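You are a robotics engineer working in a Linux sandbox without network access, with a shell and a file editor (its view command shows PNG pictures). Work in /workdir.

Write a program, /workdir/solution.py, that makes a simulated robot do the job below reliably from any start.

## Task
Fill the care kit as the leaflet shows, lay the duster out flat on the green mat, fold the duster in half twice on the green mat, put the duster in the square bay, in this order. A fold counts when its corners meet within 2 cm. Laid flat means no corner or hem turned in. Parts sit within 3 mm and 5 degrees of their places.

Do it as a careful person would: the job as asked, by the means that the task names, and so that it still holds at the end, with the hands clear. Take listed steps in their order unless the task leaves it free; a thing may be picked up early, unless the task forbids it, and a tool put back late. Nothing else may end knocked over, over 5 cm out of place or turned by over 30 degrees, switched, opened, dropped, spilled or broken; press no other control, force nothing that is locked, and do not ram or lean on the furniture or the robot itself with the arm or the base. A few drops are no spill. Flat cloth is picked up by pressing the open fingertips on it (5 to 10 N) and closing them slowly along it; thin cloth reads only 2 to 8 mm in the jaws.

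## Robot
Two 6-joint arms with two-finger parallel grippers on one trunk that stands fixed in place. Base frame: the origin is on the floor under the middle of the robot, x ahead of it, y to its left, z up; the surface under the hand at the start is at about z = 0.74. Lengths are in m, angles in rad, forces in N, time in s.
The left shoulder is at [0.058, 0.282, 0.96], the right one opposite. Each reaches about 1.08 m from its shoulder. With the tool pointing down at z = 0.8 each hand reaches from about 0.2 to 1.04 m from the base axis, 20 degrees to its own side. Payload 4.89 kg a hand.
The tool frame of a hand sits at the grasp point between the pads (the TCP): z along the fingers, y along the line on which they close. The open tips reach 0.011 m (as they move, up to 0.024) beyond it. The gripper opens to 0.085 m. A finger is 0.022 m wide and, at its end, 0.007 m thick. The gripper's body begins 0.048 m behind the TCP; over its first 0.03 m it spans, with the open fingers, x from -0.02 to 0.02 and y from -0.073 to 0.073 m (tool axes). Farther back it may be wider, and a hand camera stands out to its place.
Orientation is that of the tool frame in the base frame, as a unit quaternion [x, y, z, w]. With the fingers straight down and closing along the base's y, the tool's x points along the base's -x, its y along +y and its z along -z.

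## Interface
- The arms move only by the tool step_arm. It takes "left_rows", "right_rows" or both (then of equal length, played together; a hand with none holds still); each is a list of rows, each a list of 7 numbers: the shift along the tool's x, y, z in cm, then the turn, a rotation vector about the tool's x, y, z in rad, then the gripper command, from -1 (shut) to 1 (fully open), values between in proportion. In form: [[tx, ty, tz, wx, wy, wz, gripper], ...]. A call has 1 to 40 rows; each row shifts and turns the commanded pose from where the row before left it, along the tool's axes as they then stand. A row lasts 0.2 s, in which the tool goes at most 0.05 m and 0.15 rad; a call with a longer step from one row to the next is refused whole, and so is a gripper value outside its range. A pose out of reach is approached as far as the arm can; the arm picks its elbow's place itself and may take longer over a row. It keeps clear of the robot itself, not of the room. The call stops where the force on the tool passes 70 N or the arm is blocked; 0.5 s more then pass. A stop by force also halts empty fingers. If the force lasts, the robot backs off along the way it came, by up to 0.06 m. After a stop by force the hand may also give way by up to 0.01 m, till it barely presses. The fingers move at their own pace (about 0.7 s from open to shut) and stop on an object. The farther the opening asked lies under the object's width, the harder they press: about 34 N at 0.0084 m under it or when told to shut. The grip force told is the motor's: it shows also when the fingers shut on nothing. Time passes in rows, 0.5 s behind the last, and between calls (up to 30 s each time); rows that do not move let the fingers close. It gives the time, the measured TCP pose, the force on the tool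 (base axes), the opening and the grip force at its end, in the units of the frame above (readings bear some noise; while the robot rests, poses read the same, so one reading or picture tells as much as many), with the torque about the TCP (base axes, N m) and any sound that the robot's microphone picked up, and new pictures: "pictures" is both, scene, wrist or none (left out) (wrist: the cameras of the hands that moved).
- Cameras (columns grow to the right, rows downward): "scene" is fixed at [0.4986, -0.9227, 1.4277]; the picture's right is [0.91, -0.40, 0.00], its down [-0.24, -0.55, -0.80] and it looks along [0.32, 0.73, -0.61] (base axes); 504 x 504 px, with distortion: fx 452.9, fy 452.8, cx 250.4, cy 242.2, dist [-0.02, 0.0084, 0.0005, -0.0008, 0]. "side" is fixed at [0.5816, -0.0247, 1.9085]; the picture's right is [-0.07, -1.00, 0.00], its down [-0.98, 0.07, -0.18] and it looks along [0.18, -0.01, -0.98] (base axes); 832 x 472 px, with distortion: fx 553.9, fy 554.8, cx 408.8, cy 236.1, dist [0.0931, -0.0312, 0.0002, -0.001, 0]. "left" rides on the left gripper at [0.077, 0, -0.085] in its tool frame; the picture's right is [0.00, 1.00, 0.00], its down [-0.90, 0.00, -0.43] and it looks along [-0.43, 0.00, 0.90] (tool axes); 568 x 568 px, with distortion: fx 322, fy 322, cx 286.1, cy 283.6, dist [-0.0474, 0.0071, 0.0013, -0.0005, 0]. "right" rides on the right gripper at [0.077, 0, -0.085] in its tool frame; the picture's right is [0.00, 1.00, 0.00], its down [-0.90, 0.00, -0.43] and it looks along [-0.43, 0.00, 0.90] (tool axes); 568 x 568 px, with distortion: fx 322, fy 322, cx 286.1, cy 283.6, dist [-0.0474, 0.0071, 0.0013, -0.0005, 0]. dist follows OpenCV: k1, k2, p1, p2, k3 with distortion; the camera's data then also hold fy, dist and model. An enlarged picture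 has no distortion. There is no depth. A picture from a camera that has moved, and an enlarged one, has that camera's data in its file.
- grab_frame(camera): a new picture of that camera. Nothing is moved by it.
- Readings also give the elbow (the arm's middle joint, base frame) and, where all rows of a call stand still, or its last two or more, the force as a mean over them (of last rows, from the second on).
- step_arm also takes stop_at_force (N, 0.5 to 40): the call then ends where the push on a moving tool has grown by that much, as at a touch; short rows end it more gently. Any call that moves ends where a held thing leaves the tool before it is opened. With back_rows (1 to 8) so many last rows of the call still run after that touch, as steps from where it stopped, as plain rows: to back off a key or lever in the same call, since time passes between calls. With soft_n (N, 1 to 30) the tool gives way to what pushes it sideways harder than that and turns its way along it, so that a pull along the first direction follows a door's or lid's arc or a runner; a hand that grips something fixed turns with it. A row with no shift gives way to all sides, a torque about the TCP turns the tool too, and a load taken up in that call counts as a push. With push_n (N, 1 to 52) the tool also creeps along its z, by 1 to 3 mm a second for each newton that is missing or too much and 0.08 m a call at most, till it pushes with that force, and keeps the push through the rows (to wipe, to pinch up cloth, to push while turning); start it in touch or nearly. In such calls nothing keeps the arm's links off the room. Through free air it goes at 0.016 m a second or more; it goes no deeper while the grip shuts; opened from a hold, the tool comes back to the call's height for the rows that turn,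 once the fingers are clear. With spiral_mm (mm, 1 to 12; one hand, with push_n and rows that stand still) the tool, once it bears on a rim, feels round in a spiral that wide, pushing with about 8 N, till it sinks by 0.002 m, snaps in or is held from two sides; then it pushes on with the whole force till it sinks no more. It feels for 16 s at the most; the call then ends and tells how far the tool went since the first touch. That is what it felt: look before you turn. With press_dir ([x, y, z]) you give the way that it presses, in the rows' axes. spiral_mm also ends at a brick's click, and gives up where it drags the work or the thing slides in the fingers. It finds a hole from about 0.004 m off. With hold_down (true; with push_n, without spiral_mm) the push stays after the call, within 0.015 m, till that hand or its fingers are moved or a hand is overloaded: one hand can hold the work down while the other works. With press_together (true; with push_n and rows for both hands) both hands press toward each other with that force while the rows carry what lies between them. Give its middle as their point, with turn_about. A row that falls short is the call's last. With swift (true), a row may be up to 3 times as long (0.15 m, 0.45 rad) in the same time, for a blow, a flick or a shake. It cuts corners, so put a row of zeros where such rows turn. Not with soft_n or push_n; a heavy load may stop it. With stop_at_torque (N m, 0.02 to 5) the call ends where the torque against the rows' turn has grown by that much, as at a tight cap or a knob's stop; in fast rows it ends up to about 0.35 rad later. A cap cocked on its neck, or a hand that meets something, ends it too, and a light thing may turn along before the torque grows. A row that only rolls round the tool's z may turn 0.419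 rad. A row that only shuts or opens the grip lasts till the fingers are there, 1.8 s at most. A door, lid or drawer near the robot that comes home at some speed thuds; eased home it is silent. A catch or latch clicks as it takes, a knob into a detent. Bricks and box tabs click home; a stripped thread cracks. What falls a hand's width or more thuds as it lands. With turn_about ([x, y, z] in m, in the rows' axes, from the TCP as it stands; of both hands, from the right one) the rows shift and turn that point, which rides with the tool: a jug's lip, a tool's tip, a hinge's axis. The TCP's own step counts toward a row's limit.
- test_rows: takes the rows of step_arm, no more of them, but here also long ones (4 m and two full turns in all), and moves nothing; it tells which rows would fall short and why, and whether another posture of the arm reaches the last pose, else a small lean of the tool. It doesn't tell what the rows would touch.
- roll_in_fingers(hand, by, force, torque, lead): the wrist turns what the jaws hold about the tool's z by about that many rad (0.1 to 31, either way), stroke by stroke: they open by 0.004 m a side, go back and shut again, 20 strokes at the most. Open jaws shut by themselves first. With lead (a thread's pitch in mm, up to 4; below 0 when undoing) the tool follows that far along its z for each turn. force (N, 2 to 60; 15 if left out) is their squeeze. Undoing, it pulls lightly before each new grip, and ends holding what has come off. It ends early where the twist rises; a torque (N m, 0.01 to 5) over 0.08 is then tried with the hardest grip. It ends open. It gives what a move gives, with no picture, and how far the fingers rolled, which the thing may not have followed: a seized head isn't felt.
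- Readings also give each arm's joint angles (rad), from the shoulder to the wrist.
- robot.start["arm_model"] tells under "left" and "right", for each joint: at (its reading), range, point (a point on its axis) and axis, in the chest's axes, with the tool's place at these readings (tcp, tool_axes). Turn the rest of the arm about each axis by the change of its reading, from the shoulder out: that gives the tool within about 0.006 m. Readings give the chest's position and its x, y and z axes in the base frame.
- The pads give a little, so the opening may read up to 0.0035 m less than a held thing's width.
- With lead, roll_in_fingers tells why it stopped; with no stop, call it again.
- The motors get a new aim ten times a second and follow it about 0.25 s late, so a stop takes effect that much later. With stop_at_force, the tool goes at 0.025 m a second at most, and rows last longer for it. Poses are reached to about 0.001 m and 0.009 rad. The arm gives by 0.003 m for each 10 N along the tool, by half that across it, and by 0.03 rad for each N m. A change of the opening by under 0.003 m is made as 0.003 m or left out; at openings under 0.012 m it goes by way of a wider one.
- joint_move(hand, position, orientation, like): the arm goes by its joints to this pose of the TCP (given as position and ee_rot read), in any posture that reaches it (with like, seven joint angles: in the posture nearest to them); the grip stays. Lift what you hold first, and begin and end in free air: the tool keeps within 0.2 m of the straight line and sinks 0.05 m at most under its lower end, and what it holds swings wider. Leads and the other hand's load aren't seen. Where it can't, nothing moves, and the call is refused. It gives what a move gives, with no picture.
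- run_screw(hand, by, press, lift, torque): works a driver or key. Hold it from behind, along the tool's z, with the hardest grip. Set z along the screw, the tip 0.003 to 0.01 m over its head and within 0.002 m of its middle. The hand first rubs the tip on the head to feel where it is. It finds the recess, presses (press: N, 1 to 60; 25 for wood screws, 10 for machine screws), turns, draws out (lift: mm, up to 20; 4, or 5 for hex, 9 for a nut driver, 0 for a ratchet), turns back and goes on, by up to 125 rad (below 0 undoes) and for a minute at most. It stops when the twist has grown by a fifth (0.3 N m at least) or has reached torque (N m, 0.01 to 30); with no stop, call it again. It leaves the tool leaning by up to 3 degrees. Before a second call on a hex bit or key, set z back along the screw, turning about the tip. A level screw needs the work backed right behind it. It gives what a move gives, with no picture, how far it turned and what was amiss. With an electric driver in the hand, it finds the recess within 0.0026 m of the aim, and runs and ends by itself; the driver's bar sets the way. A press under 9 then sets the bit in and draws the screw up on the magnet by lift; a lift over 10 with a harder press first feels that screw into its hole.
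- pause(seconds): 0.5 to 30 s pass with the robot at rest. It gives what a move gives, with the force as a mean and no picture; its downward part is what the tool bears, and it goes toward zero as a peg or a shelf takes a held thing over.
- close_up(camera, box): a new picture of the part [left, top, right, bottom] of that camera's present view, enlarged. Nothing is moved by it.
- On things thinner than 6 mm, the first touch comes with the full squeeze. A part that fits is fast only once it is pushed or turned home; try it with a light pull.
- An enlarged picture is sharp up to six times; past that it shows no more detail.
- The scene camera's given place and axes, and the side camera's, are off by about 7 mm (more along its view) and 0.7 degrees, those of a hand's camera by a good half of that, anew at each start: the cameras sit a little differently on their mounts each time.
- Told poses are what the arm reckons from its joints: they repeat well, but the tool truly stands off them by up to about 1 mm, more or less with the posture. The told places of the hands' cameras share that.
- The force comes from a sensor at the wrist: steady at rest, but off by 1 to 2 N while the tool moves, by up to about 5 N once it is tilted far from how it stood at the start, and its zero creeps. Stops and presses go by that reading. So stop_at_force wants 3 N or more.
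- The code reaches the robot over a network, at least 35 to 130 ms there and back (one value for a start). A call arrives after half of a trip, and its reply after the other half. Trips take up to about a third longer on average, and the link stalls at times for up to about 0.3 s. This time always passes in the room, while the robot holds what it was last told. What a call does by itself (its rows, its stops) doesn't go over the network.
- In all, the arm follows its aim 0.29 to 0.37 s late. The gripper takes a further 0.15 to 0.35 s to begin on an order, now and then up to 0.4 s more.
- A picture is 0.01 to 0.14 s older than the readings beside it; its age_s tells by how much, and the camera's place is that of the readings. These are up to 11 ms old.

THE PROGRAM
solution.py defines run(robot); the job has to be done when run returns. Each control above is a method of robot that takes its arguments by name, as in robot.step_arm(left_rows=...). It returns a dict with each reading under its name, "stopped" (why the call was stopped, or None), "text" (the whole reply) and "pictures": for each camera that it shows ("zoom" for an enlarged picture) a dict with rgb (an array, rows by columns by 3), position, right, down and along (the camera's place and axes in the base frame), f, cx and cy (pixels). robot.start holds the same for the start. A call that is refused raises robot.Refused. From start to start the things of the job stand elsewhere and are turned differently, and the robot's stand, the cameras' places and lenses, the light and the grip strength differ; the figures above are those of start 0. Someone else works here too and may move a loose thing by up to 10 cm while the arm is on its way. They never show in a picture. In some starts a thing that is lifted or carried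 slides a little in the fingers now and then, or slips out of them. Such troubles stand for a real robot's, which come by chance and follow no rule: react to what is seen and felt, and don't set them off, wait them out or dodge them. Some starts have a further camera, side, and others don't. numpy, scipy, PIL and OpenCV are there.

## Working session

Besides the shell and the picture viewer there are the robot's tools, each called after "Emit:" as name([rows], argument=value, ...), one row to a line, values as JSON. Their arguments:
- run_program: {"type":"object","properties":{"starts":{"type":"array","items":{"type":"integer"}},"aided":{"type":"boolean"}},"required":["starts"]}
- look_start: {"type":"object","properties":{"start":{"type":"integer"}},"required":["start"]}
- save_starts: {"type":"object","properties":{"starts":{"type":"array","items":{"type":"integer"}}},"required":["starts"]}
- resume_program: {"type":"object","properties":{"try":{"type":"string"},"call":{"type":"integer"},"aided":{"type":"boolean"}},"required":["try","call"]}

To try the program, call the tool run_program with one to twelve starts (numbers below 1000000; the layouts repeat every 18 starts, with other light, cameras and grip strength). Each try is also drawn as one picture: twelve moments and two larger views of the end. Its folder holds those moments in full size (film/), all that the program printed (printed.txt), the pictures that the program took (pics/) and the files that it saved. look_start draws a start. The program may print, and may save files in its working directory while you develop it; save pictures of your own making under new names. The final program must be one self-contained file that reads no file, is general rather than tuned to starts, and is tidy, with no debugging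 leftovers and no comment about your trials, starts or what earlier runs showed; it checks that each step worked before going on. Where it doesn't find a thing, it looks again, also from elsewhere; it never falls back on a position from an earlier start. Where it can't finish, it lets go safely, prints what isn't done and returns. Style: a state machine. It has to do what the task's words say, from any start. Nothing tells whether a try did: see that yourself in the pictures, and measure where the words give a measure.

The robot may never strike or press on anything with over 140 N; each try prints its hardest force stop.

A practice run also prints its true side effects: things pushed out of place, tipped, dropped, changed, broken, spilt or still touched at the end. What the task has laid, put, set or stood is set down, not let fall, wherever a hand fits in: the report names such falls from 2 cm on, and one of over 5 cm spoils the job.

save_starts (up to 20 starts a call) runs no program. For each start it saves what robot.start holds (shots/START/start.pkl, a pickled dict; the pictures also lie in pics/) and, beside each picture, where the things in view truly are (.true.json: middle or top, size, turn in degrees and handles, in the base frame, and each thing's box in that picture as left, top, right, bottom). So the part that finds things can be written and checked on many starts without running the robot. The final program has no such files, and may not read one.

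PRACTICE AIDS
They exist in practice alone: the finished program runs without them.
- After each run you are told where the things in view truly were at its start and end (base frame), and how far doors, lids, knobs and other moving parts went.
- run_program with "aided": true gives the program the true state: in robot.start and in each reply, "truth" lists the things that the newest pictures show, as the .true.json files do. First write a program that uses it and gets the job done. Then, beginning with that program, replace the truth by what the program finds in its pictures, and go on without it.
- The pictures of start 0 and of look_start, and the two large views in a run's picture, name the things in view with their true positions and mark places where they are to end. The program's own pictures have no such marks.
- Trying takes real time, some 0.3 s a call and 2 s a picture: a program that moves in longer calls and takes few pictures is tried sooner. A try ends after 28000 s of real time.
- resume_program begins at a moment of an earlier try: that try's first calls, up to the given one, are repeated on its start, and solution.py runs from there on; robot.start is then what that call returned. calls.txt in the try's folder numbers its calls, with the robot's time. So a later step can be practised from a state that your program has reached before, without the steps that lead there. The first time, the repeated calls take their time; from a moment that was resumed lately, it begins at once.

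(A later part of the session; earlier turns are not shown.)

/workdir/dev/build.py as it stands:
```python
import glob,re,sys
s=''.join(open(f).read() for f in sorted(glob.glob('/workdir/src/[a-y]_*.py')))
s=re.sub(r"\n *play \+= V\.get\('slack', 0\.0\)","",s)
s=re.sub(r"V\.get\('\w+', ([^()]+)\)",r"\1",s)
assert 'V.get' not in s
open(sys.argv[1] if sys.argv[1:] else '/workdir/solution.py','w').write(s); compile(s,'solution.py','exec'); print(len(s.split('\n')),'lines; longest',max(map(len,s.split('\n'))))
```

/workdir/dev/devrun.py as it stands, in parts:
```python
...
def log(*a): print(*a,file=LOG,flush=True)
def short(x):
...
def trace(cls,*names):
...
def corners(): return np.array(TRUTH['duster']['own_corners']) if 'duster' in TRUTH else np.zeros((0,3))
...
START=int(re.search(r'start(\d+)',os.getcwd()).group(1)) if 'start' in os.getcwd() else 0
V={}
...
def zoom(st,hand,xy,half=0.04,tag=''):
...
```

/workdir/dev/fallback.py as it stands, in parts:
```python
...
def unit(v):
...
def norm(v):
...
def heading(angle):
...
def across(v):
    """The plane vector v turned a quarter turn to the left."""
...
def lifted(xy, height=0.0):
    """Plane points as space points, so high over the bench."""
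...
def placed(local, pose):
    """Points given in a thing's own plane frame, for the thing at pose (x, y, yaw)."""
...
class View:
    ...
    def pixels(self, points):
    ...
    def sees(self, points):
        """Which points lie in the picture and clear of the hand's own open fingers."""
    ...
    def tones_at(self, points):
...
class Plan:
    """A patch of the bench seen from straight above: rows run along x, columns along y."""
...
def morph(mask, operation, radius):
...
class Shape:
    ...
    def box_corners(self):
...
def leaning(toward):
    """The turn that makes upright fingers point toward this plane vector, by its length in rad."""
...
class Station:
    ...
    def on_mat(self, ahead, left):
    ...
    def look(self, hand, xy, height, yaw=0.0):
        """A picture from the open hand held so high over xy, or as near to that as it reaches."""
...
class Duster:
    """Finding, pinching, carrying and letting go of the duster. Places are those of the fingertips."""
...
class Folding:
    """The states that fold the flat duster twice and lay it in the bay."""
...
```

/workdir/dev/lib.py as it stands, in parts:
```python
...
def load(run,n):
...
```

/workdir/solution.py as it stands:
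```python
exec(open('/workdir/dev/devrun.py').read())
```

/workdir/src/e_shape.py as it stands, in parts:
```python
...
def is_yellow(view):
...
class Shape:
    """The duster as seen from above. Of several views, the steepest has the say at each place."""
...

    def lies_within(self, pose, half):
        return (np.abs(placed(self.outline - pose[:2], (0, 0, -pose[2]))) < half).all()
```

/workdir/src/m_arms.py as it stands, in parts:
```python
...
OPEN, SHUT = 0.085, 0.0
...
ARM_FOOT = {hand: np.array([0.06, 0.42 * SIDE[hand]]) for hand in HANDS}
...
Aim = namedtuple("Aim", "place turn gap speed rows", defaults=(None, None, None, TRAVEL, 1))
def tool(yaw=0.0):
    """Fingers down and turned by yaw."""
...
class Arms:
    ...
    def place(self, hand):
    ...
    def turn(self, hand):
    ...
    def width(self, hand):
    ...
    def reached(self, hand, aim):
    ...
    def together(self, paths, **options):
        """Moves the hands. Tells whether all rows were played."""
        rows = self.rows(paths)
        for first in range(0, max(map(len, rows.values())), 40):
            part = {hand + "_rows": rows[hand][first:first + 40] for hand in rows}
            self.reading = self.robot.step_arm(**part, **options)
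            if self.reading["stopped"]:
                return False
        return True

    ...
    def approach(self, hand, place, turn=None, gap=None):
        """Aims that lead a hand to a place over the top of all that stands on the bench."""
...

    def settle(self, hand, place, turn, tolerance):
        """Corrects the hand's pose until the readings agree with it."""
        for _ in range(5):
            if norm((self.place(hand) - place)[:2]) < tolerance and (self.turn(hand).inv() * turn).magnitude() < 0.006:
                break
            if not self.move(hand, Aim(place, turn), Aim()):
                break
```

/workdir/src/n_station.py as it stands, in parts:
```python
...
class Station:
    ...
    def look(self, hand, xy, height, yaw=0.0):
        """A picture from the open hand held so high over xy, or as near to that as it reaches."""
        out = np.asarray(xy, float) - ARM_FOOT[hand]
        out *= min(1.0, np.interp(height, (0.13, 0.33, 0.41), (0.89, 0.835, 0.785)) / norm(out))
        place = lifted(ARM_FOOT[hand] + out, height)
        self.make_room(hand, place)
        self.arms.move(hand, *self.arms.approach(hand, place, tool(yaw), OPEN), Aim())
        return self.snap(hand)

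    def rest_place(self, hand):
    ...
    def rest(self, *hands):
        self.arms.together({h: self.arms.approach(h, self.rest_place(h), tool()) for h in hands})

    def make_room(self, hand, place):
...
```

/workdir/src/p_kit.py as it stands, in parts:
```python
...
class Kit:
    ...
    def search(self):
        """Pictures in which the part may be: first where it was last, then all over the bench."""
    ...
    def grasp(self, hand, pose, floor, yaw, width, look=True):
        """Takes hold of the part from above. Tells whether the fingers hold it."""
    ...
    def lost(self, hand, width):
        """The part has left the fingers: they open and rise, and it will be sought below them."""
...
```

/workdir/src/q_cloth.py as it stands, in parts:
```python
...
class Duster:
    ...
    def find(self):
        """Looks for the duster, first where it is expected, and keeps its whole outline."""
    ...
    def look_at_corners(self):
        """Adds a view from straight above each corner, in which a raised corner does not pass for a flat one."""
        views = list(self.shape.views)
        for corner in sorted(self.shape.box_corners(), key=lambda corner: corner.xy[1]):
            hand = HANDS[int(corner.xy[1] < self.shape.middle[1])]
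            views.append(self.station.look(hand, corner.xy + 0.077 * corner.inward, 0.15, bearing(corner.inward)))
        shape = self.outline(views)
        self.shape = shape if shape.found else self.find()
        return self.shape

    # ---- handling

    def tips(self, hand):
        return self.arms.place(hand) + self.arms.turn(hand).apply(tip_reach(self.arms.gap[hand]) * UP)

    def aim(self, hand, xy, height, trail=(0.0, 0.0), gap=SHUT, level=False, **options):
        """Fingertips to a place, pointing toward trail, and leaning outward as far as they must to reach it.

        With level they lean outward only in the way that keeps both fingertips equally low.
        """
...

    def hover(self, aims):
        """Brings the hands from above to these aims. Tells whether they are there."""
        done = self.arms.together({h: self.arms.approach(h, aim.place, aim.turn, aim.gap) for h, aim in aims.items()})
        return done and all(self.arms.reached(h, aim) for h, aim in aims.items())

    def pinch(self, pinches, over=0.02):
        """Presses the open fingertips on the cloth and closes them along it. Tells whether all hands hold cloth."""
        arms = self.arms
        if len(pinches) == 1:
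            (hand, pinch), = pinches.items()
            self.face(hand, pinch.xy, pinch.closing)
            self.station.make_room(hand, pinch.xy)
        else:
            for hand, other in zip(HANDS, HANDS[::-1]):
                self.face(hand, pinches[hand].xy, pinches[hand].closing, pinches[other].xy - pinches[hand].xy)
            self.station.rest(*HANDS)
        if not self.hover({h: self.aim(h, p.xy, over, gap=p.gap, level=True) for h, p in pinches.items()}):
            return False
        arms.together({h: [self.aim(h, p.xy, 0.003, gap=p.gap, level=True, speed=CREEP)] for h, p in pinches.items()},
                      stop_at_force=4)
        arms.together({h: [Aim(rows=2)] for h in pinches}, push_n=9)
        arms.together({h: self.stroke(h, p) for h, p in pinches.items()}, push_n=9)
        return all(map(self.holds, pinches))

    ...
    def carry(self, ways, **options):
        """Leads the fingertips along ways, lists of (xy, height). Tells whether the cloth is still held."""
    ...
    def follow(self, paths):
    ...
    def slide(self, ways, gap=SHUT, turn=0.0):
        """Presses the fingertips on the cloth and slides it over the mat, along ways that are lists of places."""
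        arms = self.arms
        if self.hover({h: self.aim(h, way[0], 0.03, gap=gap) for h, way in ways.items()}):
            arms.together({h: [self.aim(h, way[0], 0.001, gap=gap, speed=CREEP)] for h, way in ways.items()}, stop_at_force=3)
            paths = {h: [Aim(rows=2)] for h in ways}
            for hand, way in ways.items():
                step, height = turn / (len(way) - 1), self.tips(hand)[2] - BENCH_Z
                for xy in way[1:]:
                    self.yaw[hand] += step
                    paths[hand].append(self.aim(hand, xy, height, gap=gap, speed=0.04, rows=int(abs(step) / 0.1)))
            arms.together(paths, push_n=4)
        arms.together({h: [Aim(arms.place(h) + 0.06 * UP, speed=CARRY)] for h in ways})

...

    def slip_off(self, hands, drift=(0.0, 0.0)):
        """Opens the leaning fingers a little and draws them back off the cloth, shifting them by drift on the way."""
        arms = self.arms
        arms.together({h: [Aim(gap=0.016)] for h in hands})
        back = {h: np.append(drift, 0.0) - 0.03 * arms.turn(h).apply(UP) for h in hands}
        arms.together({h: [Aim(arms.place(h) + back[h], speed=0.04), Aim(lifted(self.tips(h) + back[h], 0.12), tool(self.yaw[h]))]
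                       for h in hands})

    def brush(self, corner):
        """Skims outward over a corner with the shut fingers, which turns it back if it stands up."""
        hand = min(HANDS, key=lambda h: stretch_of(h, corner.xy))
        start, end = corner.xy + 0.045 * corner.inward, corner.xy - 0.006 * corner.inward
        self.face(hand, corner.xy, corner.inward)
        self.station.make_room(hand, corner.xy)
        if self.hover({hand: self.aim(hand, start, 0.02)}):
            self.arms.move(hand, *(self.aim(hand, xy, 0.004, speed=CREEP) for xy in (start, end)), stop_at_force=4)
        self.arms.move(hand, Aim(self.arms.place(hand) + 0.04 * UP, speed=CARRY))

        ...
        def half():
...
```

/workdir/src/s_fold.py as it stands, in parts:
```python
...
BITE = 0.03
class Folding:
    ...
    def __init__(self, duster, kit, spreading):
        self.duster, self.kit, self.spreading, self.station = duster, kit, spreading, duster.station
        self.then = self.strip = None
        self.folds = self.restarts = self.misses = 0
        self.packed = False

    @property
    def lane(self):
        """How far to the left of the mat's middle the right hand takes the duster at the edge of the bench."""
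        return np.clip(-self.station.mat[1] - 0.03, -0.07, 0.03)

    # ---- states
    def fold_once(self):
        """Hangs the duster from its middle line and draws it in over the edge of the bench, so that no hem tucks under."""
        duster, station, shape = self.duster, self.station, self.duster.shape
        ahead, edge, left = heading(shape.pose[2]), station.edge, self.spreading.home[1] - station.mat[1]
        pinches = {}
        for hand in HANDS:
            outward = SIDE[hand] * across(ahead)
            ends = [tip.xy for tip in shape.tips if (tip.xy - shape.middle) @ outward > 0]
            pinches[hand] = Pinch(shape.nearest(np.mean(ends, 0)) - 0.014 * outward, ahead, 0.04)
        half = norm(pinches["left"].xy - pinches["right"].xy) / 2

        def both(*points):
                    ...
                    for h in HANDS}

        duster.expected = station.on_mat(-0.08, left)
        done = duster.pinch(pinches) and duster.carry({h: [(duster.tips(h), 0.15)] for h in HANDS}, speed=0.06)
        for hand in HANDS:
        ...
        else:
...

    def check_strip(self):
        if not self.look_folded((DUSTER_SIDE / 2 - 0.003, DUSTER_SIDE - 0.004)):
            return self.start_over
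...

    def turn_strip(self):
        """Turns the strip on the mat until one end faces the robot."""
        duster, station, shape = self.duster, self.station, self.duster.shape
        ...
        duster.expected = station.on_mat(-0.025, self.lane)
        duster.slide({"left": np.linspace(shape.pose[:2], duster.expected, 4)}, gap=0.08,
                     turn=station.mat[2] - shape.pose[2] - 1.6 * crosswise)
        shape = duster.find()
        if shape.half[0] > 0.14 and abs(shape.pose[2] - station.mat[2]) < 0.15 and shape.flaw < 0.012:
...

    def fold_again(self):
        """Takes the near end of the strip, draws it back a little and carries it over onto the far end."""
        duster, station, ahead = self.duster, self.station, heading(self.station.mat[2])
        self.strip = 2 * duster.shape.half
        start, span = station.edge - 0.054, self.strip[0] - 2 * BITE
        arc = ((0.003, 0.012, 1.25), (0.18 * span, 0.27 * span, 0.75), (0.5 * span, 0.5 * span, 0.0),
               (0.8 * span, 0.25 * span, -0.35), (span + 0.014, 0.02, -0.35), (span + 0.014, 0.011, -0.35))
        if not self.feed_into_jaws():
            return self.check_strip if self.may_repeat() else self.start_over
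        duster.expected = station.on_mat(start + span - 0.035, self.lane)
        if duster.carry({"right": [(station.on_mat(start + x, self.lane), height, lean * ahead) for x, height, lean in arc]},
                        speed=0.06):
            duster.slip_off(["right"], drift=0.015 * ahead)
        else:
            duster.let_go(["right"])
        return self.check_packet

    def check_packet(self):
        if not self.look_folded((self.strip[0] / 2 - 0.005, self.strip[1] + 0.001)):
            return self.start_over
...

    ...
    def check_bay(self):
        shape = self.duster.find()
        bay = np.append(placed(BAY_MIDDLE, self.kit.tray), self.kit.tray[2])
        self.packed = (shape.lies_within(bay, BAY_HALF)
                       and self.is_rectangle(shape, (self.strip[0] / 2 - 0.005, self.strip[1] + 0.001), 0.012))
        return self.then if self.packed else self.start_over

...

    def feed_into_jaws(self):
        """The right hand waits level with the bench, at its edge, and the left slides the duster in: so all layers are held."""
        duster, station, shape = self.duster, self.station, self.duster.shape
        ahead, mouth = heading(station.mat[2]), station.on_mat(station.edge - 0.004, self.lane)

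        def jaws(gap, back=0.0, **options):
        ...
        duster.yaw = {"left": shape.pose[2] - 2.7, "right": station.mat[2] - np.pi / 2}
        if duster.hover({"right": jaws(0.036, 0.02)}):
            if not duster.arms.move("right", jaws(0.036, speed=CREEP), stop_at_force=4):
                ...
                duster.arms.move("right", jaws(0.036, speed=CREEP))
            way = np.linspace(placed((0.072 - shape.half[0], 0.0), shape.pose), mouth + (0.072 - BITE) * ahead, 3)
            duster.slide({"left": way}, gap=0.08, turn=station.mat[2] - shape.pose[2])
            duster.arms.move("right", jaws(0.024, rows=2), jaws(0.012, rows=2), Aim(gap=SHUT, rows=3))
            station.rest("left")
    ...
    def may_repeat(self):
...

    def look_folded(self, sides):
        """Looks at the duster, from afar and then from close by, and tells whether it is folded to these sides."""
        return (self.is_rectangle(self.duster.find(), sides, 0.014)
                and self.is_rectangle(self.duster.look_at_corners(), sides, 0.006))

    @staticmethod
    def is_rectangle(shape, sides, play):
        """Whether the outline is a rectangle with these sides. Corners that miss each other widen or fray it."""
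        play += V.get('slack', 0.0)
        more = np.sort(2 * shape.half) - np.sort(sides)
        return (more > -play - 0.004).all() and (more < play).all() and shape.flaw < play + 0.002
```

```bash
cd /workdir; mkdir -p dev/bak61; cp src/*.py dev/bak61/; cat > /tmp/ed.py <<'EOF'
def sub(f,a,b,n=1):
    p='/workdir/src/'+f; s=open(p).read(); assert s.count(a)>=1,(f,a); assert n==0 or s.count(a)==n,(f,a,s.count(a)); open(p,'w').write(s.replace(a,b))
EOF
cat > /tmp/e1.py <<'EOF'
exec(open('/tmp/ed.py').read())
sub('m_arms.py','''        """Moves the hands. Tells whether all rows were played."""''','''        """Moves the hands, as far as they reach. Tells whether nothing stopped them."""''')
sub('m_arms.py','''                return False
        return True

    def move(''','''                return False
            if "out of reach" in self.reading["text"]:
                break
        return True

    def move(''')
sub('m_arms.py','''    def settle(self''','''    def travel(self, aims):
        """Brings the hands from above to these aims. An arm that is caught at full stretch draws in and tries again."""
        for again in (False, True):
            if again:
                self.together({h: [Aim(self.place(h) + np.append(0.05 * unit(ARM_FOOT[h] - self.place(h)[:2]), 0.02))]
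                               for h in aims})
            if not self.together({h: self.approach(h, *aim[:3]) + [Aim()] for h, aim in aims.items()}):
                break
            if all(self.reached(h, aim) for h, aim in aims.items()):
                return True
        return False

    def settle(self''')
sub('n_station.py','''        self.arms.move(hand, *self.arms.approach(hand, place, tool(yaw), OPEN), Aim())
''','''        self.arms.travel({hand: Aim(place, tool(yaw), OPEN)})
''')
sub('n_station.py','''        self.arms.together({h: self.arms.approach(h, self.rest_place(h), tool()) for h in hands})
''','''        self.arms.travel({hand: Aim(self.rest_place(hand), tool()) for hand in hands})
''')
sub('q_cloth.py','''    def hover(self, aims):
        """Brings the hands from above to these aims. Tells whether they are there."""
        done = self.arms.together({h: self.arms.approach(h, aim.place, aim.turn, aim.gap) for h, aim in aims.items()})
        return done and all(self.arms.reached(h, aim) for h, aim in aims.items())

''','')
sub('q_cloth.py','if not self.hover(','if not arms.travel(')
sub('q_cloth.py','if self.hover({h:','if arms.travel({h:')
sub('q_cloth.py','if self.hover({hand:','if self.arms.travel({hand:')
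sub('s_fold.py','duster.hover(','duster.arms.travel(')
sub('q_cloth.py','''    def slip_off(self, hands, drift=(0.0, 0.0)):
        """Opens the leaning fingers a little and draws them back off the cloth, shifting them by drift on the way."""
        arms = self.arms
        arms.together({h: [Aim(gap=0.016)] for h in hands})
        back = {h: np.append(drift, 0.0) - 0.03 * arms.turn(h).apply(UP) for h in hands}
        arms.together({h: [Aim(arms.place(h) + back[h], speed=0.04), Aim(lifted(self.tips(h) + back[h], 0.12), tool(self.yaw[h]))]
                       for h in hands})
''','''    def loosen(self, hands):
        self.arms.together({h: [Aim(gap=max(0.016, self.arms.width(h) + 0.01))] for h in hands})

    def slip_off(self, hands):
        """Opens the leaning fingers a little and draws them back off the cloth."""
        arms = self.arms
        self.loosen(hands)
        back = {h: -0.03 * arms.turn(h).apply(UP) for h in hands}
        arms.together({h: [Aim(arms.place(h) + back[h], speed=0.04),
                           Aim(lifted(self.tips(h) + back[h], 0.12), tool(self.yaw[h]))] for h in hands})
''')
sub('e_shape.py','''    def lies_within(self''','''    def curl(self, corner, aslant):
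        """How high a corner stands: in a view from over the cloth, a raised tip seems to reach farther out."""
        def extent(view):
            xy = Plan(corner.xy, 0.035, 0.035, 0.0005).xy.reshape(-1, 2)
            cloth = view.at(view.pixels(lifted(xy)), is_yellow(view).astype(np.float32)) > 0.5
            return np.sort(np.where(cloth, (corner.xy - xy) @ corner.inward, -0.035))[-60]

        steep = min(self.views, key=lambda view: norm(view.place[:2] - corner.xy))
        slant = (aslant.place[:2] - corner.xy) @ corner.inward / (aslant.place[2] - BENCH_Z)
        return (extent(aslant) - extent(steep)) / slant

    def ridges(self):
        """How much of a folded duster's top is dark, fine lines, in square metres: the edges of a flap cast such."""
        plan = Plan((0.0, 0.0), *(self.half - 0.016), 0.001)
        points, areas = lifted(placed(plan.xy, self.pose), 0.008), []
        for view in self.views:
            light = view.tones_at(points) @ LIGHT
            dark = ndimage.gaussian_filter(light, 4) - ndimage.gaussian_filter(light, 1) > 0.04
            areas.append(np.sum(dark & morph(view.sees(points), cv2.MORPH_ERODE, 6)) * plan.cell ** 2)
        return np.median(areas)

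    def lies_within(self''')
EOF
python3 /tmp/e1.py; cat > dev/t6.py <<'EOF'
exec(open('/workdir/dev/lib.py').read())
for run in sys.argv[2:]:
  for d in sorted(glob.glob('/workdir/runs/%s_*'%run),key=lambda d:int(d.split('start')[1])):
    L=open(d+'/log.txt').read().split('\n'); name=d.split('/')[-1]; out=[]
    for i,l in enumerate(L):
        if re.match(sys.argv[1],l):
            ns=[]
            for k in range(i-1,0,-1):
                m=re.search(r'#(\d+) pic',L[k])
                if m: ns.append(int(m.group(1)))
                if re.match(r'\w+\(\)',L[k]) : break
            vs=[load(name,n) for n in ns[::-1]]; s=Shape(vs,Plan((0.8,0),0.32,0.75,0.002))
            out.append('%s n%d %.0f'%(l[6:9],len(vs),s.ridges()*1e6))
    print(name,out)
EOF
timeout 550 python3 dev/t6.py 'check_(strip|packet|bay)' 060
```

```text
060_start96 []
060_start97 ['str n5 0', 'pac n5 680', 'bay n1 575']
060_start98 []
060_start99 ['str n5 0', 'pac n5 0', 'bay n1 0']
060_start100 ['str n5 0', 'pac n5 0', 'bay n1 0']
060_start101 ['str n5 0', 'pac n5 0', 'bay n1 0']
060_start102 ['str n5 0', 'pac n6 0', 'bay n1 12']
060_start103 ['str n5 0', 'pac n5 0', 'bay n1 0']
060_start104 ['str n5 1', 'pac n5 0', 'bay n1 0']
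060_start105 ['str n5 0', 'pac n5 0', 'bay n1 0']
060_start106 ['str n5 0', 'pac n5 977', 'bay n1 36']
060_start107 ['str n5 0', 'pac n5 0', 'bay n1 2']
```

```bash
cd /workdir; cat > /tmp/e2.py <<'EOF'
exec(open('/tmp/ed.py').read())
sub('q_cloth.py','''        views = list(self.shape.views)
''','''        views, divide = list(self.shape.views), max(self.shape.middle[1], self.station.mat[1] - 0.15)
''')
sub('q_cloth.py','corner.xy[1] < self.shape.middle[1]','corner.xy[1] < divide')
sub('q_cloth.py','''    # ---- handling
''','''    def far_curls(self):
        """How high the far left and the far right corner stand."""
        shape = self.shape
        aslant = self.station.look(HANDS[int(shape.middle[1] < 0)], shape.middle + (0.09, 0.0), 0.16)
        return [shape.curl(corner, aslant) for corner in shape.box_corners()[::3]]

    # ---- handling
''')
sub('s_fold.py','''        self.folds = self.restarts = self.misses = 0
        self.packed''','''        self.folds = self.restarts = self.misses = 0
        self.open_side = 1.0
        self.packed''')
sub('s_fold.py','''        """How far to the left of the mat's middle the right hand takes the duster at the edge of the bench."""
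        return np.clip(-self.station.mat[1] - 0.03, -0.07, 0.03)
''','''        """How far to the left of the mat's middle the duster is brought to the right hand at the edge of the bench."""
        return np.clip(-self.station.mat[1] - 0.07, -0.075, 0.03)

    @property
    def packet(self):
        """The sides of the twice folded duster."""
        return self.strip[0] / 2 - 0.003, self.strip[1] + 0.001
''')
sub('s_fold.py','''        duster.expected = station.on_mat(-0.08, left)
''','''        self.open_side = np.sign(np.subtract(*duster.far_curls())) or 1.0
        duster.expected = station.on_mat(-0.08, left)
''')
sub('s_fold.py','''        """Turns the strip on the mat until one end faces the robot."""''','''        """Turns the strip until one end faces the robot: that end whose lower corner is flatter, as it will lie on top."""''')
sub('s_fold.py','''        duster.slide({"left": np.linspace(shape.pose[:2], duster.expected, 4)}, gap=0.08,
                     turn=station.mat[2] - shape.pose[2] - 1.6 * crosswise)
''','''        way = shape.pose[:2] + np.linspace(0.0, 1.0, 5)[:, None] ** 3 * (duster.expected - shape.pose[:2])
        duster.slide({"left": way}, gap=0.08, turn=station.mat[2] - shape.pose[2] - 1.6 * self.open_side * crosswise)
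''')
sub('s_fold.py','''        """Takes the near end of the strip, draws it back a little and carries it over onto the far end."""
''','''        """Takes the near end of the strip, draws it back a little and carries it over onto the far end.

        The hand holds it nearer to the open side, where the two loose corners could flap.
        """
''')
sub('s_fold.py','''        start, span = station.edge - 0.054, self.strip[0] - 2 * BITE
        arc = ((0.003, 0.012, 1.25), (0.18 * span, 0.27 * span, 0.75), (0.5 * span, 0.5 * span, 0.0),
               (0.8 * span, 0.25 * span, -0.35), (span + 0.014, 0.02, -0.35), (span + 0.014, 0.011, -0.35))
        if not self.feed_into_jaws():
            return self.check_strip if self.may_repeat() else self.start_over
        duster.expected = station.on_mat(start + span - 0.035, self.lane)
        if duster.carry({"right": [(station.on_mat(start + x, self.lane), height, lean * ahead) for x, height, lean in arc]},
                        speed=0.06):
            duster.slip_off(["right"], drift=0.015 * ahead)
        else:
''','''        start, span, aside = station.edge - 0.069, self.strip[0] - 2 * BITE, V.get('aside', 0.018) * self.open_side

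        def aim(x, height, lean, **options):
            left = self.lane + aside + V.get('over', 0.001) * self.open_side * x / span
            return duster.aim("right", station.on_mat(start + x, left), height, lean * ahead, **options)

        if not self.feed_into_jaws(aside):
            return self.check_strip if self.may_repeat() else self.start_over
        duster.expected = station.on_mat(start + span - 0.035, self.lane)
        arc = ((0.003, 0.012, 1.25), (0.18 * span, 0.27 * span, 0.75), (0.5 * span, 0.5 * span, 0.0),
               (0.8 * span, 0.25 * span, -0.35), (span + 0.009, 0.02, -0.35), (span + 0.009, 0.011, -0.35))
        if duster.follow({"right": [aim(*point, speed=0.06) for point in arc]}):
            duster.loosen(["right"])
            gap = duster.arms.gap["right"]
            duster.arms.move("right", aim(span + 0.034, 0.038, -0.15, gap=gap, speed=0.04), aim(span + 0.034, 0.12, 0.0, gap=gap))
        else:
''')
sub('s_fold.py','''self.look_folded((self.strip[0] / 2 - 0.005, self.strip[1] + 0.001)):''','''self.look_folded(self.packet, 0.008):''')
sub('s_fold.py','''self.look_folded((DUSTER_SIDE / 2 - 0.003, DUSTER_SIDE - 0.004)):''','''self.look_folded((DUSTER_SIDE / 2 - 0.003, DUSTER_SIDE - 0.004), 0.007):''')
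sub('s_fold.py','''        shape = self.duster.find()
        bay = np.append(placed(BAY_MIDDLE, self.kit.tray), self.kit.tray[2])
        self.packed = (shape.lies_within(bay, BAY_HALF)
                       and self.is_rectangle(shape, (self.strip[0] / 2 - 0.005, self.strip[1] + 0.001), 0.012))
''','''        bay = np.append(placed(BAY_MIDDLE, self.kit.tray), self.kit.tray[2])
        self.packed = self.look_folded(self.packet, 0.01) and self.duster.shape.lies_within(bay, BAY_HALF)
''')
sub('s_fold.py','''    def feed_into_jaws(self):''','''    def feed_into_jaws(self, aside=0.0):''')
sub('s_fold.py','''station.on_mat(station.edge - 0.004, self.lane)
''','''station.on_mat(station.edge - 0.004, self.lane + aside)
''')
sub('s_fold.py','''            way = np.linspace(placed((0.072 - shape.half[0], 0.0), shape.pose), mouth + (0.072 - BITE) * ahead, 3)
''','''            way = np.linspace(placed((0.072 - shape.half[0], 0.0), shape.pose),
                              mouth + (0.072 - BITE) * ahead - aside * across(ahead), 3)
''')
sub('s_fold.py','''    def look_folded(self, sides):
        """Looks at the duster, from afar and then from close by, and tells whether it is folded to these sides."""
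        return (self.is_rectangle(self.duster.find(), sides, 0.014)
                and self.is_rectangle(self.duster.look_at_corners(), sides, 0.006))
''','''    def look_folded(self, sides, play):
        """Looks at the duster, from afar and then from close by, and tells whether it is neatly folded to these sides."""
        duster = self.duster
        return (self.is_rectangle(duster.find(), sides, play + 0.008)
                and self.is_rectangle(duster.look_at_corners(), sides, play) and duster.shape.ridges() < 60e-6)
''')
sub('s_fold.py','''        play += V.get('slack', 0.0)
''','')
EOF
python3 /tmp/e2.py; python3 dev/build.py dev/tmp_build.py
```

```text
1940 lines; longest 140
```

```bash
cd /workdir; cat > dev/exp.py <<'EOF'
V.update(rounds=22,restarts=1)
if START%2: exec(open('/workdir/dev/head.py').read())
DONE=set()
_ip=Kit.insert_part
def ip(self):
    part=self.part; a=self.arms
    if part.name in('slicker','bottle') and part.name not in DONE:
        DONE.add(part.name); pose=self.seen[part].pose; bay=(part.name=='bottle')==(START%4==0)
        log('FORCED TOPPLE',part.name,bay)
        if self.grasp('right',pose,0.0,0.0,part.width):
            rng=np.random.default_rng(START+len(DONE))
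            to=placed(BAY_MIDDLE+rng.uniform(-1,1,2)*0.05,self.tray) if bay else pose[:2]+(0.02,-0.06)
            yaw=rng.uniform(-2.5,2.5); turn=leaning(0.6*heading(yaw))*tool(yaw)
            a.move('right',Aim(lifted(pose,0.09),speed=CARRY),Aim(lifted(to,0.09),tool(yaw),speed=CARRY),Aim(lifted(to,0.056),turn,speed=CARRY))
            self.lost('right',part.width)
        return self.find_part
    return _ip(self)
Kit.insert_part=ip
_fc=Duster.far_curls
CY=[0]
def fc(self):
    r=_fc(self); CY[0]+=1; K=corners(); log('CURLS',short(r),[round(K[np.argmin(norm(K[:,:2]-c.xy)),2]-0.741,4) for c in self.shape.box_corners()[::3]])
    return r[::-1] if CY[0]==1 else r
Duster.far_curls=fc
_cp=Folding.check_packet
def cp(self):
    r=_cp(self); zoom(self.station,'left',self.duster.shape.middle,0.11,'%d packet'%START); return r
Folding.check_packet=cp
_cb=Folding.check_bay
def cb(self):
    r=_cb(self)
    return self.start_over if START%2 and self.restarts==0 else r
Folding.check_bay=cb
if START%2: Job.check_all=lambda self:None
trace(Shape,'ridges')
EOF
cat solution.py; timeout 100 python3 -c "
import os
os.chdir('/tmp')
exec(open('/workdir/solution.py').read())
print('ok')"
```

```text
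exec(open('/workdir/dev/devrun.py').read())
ok
```

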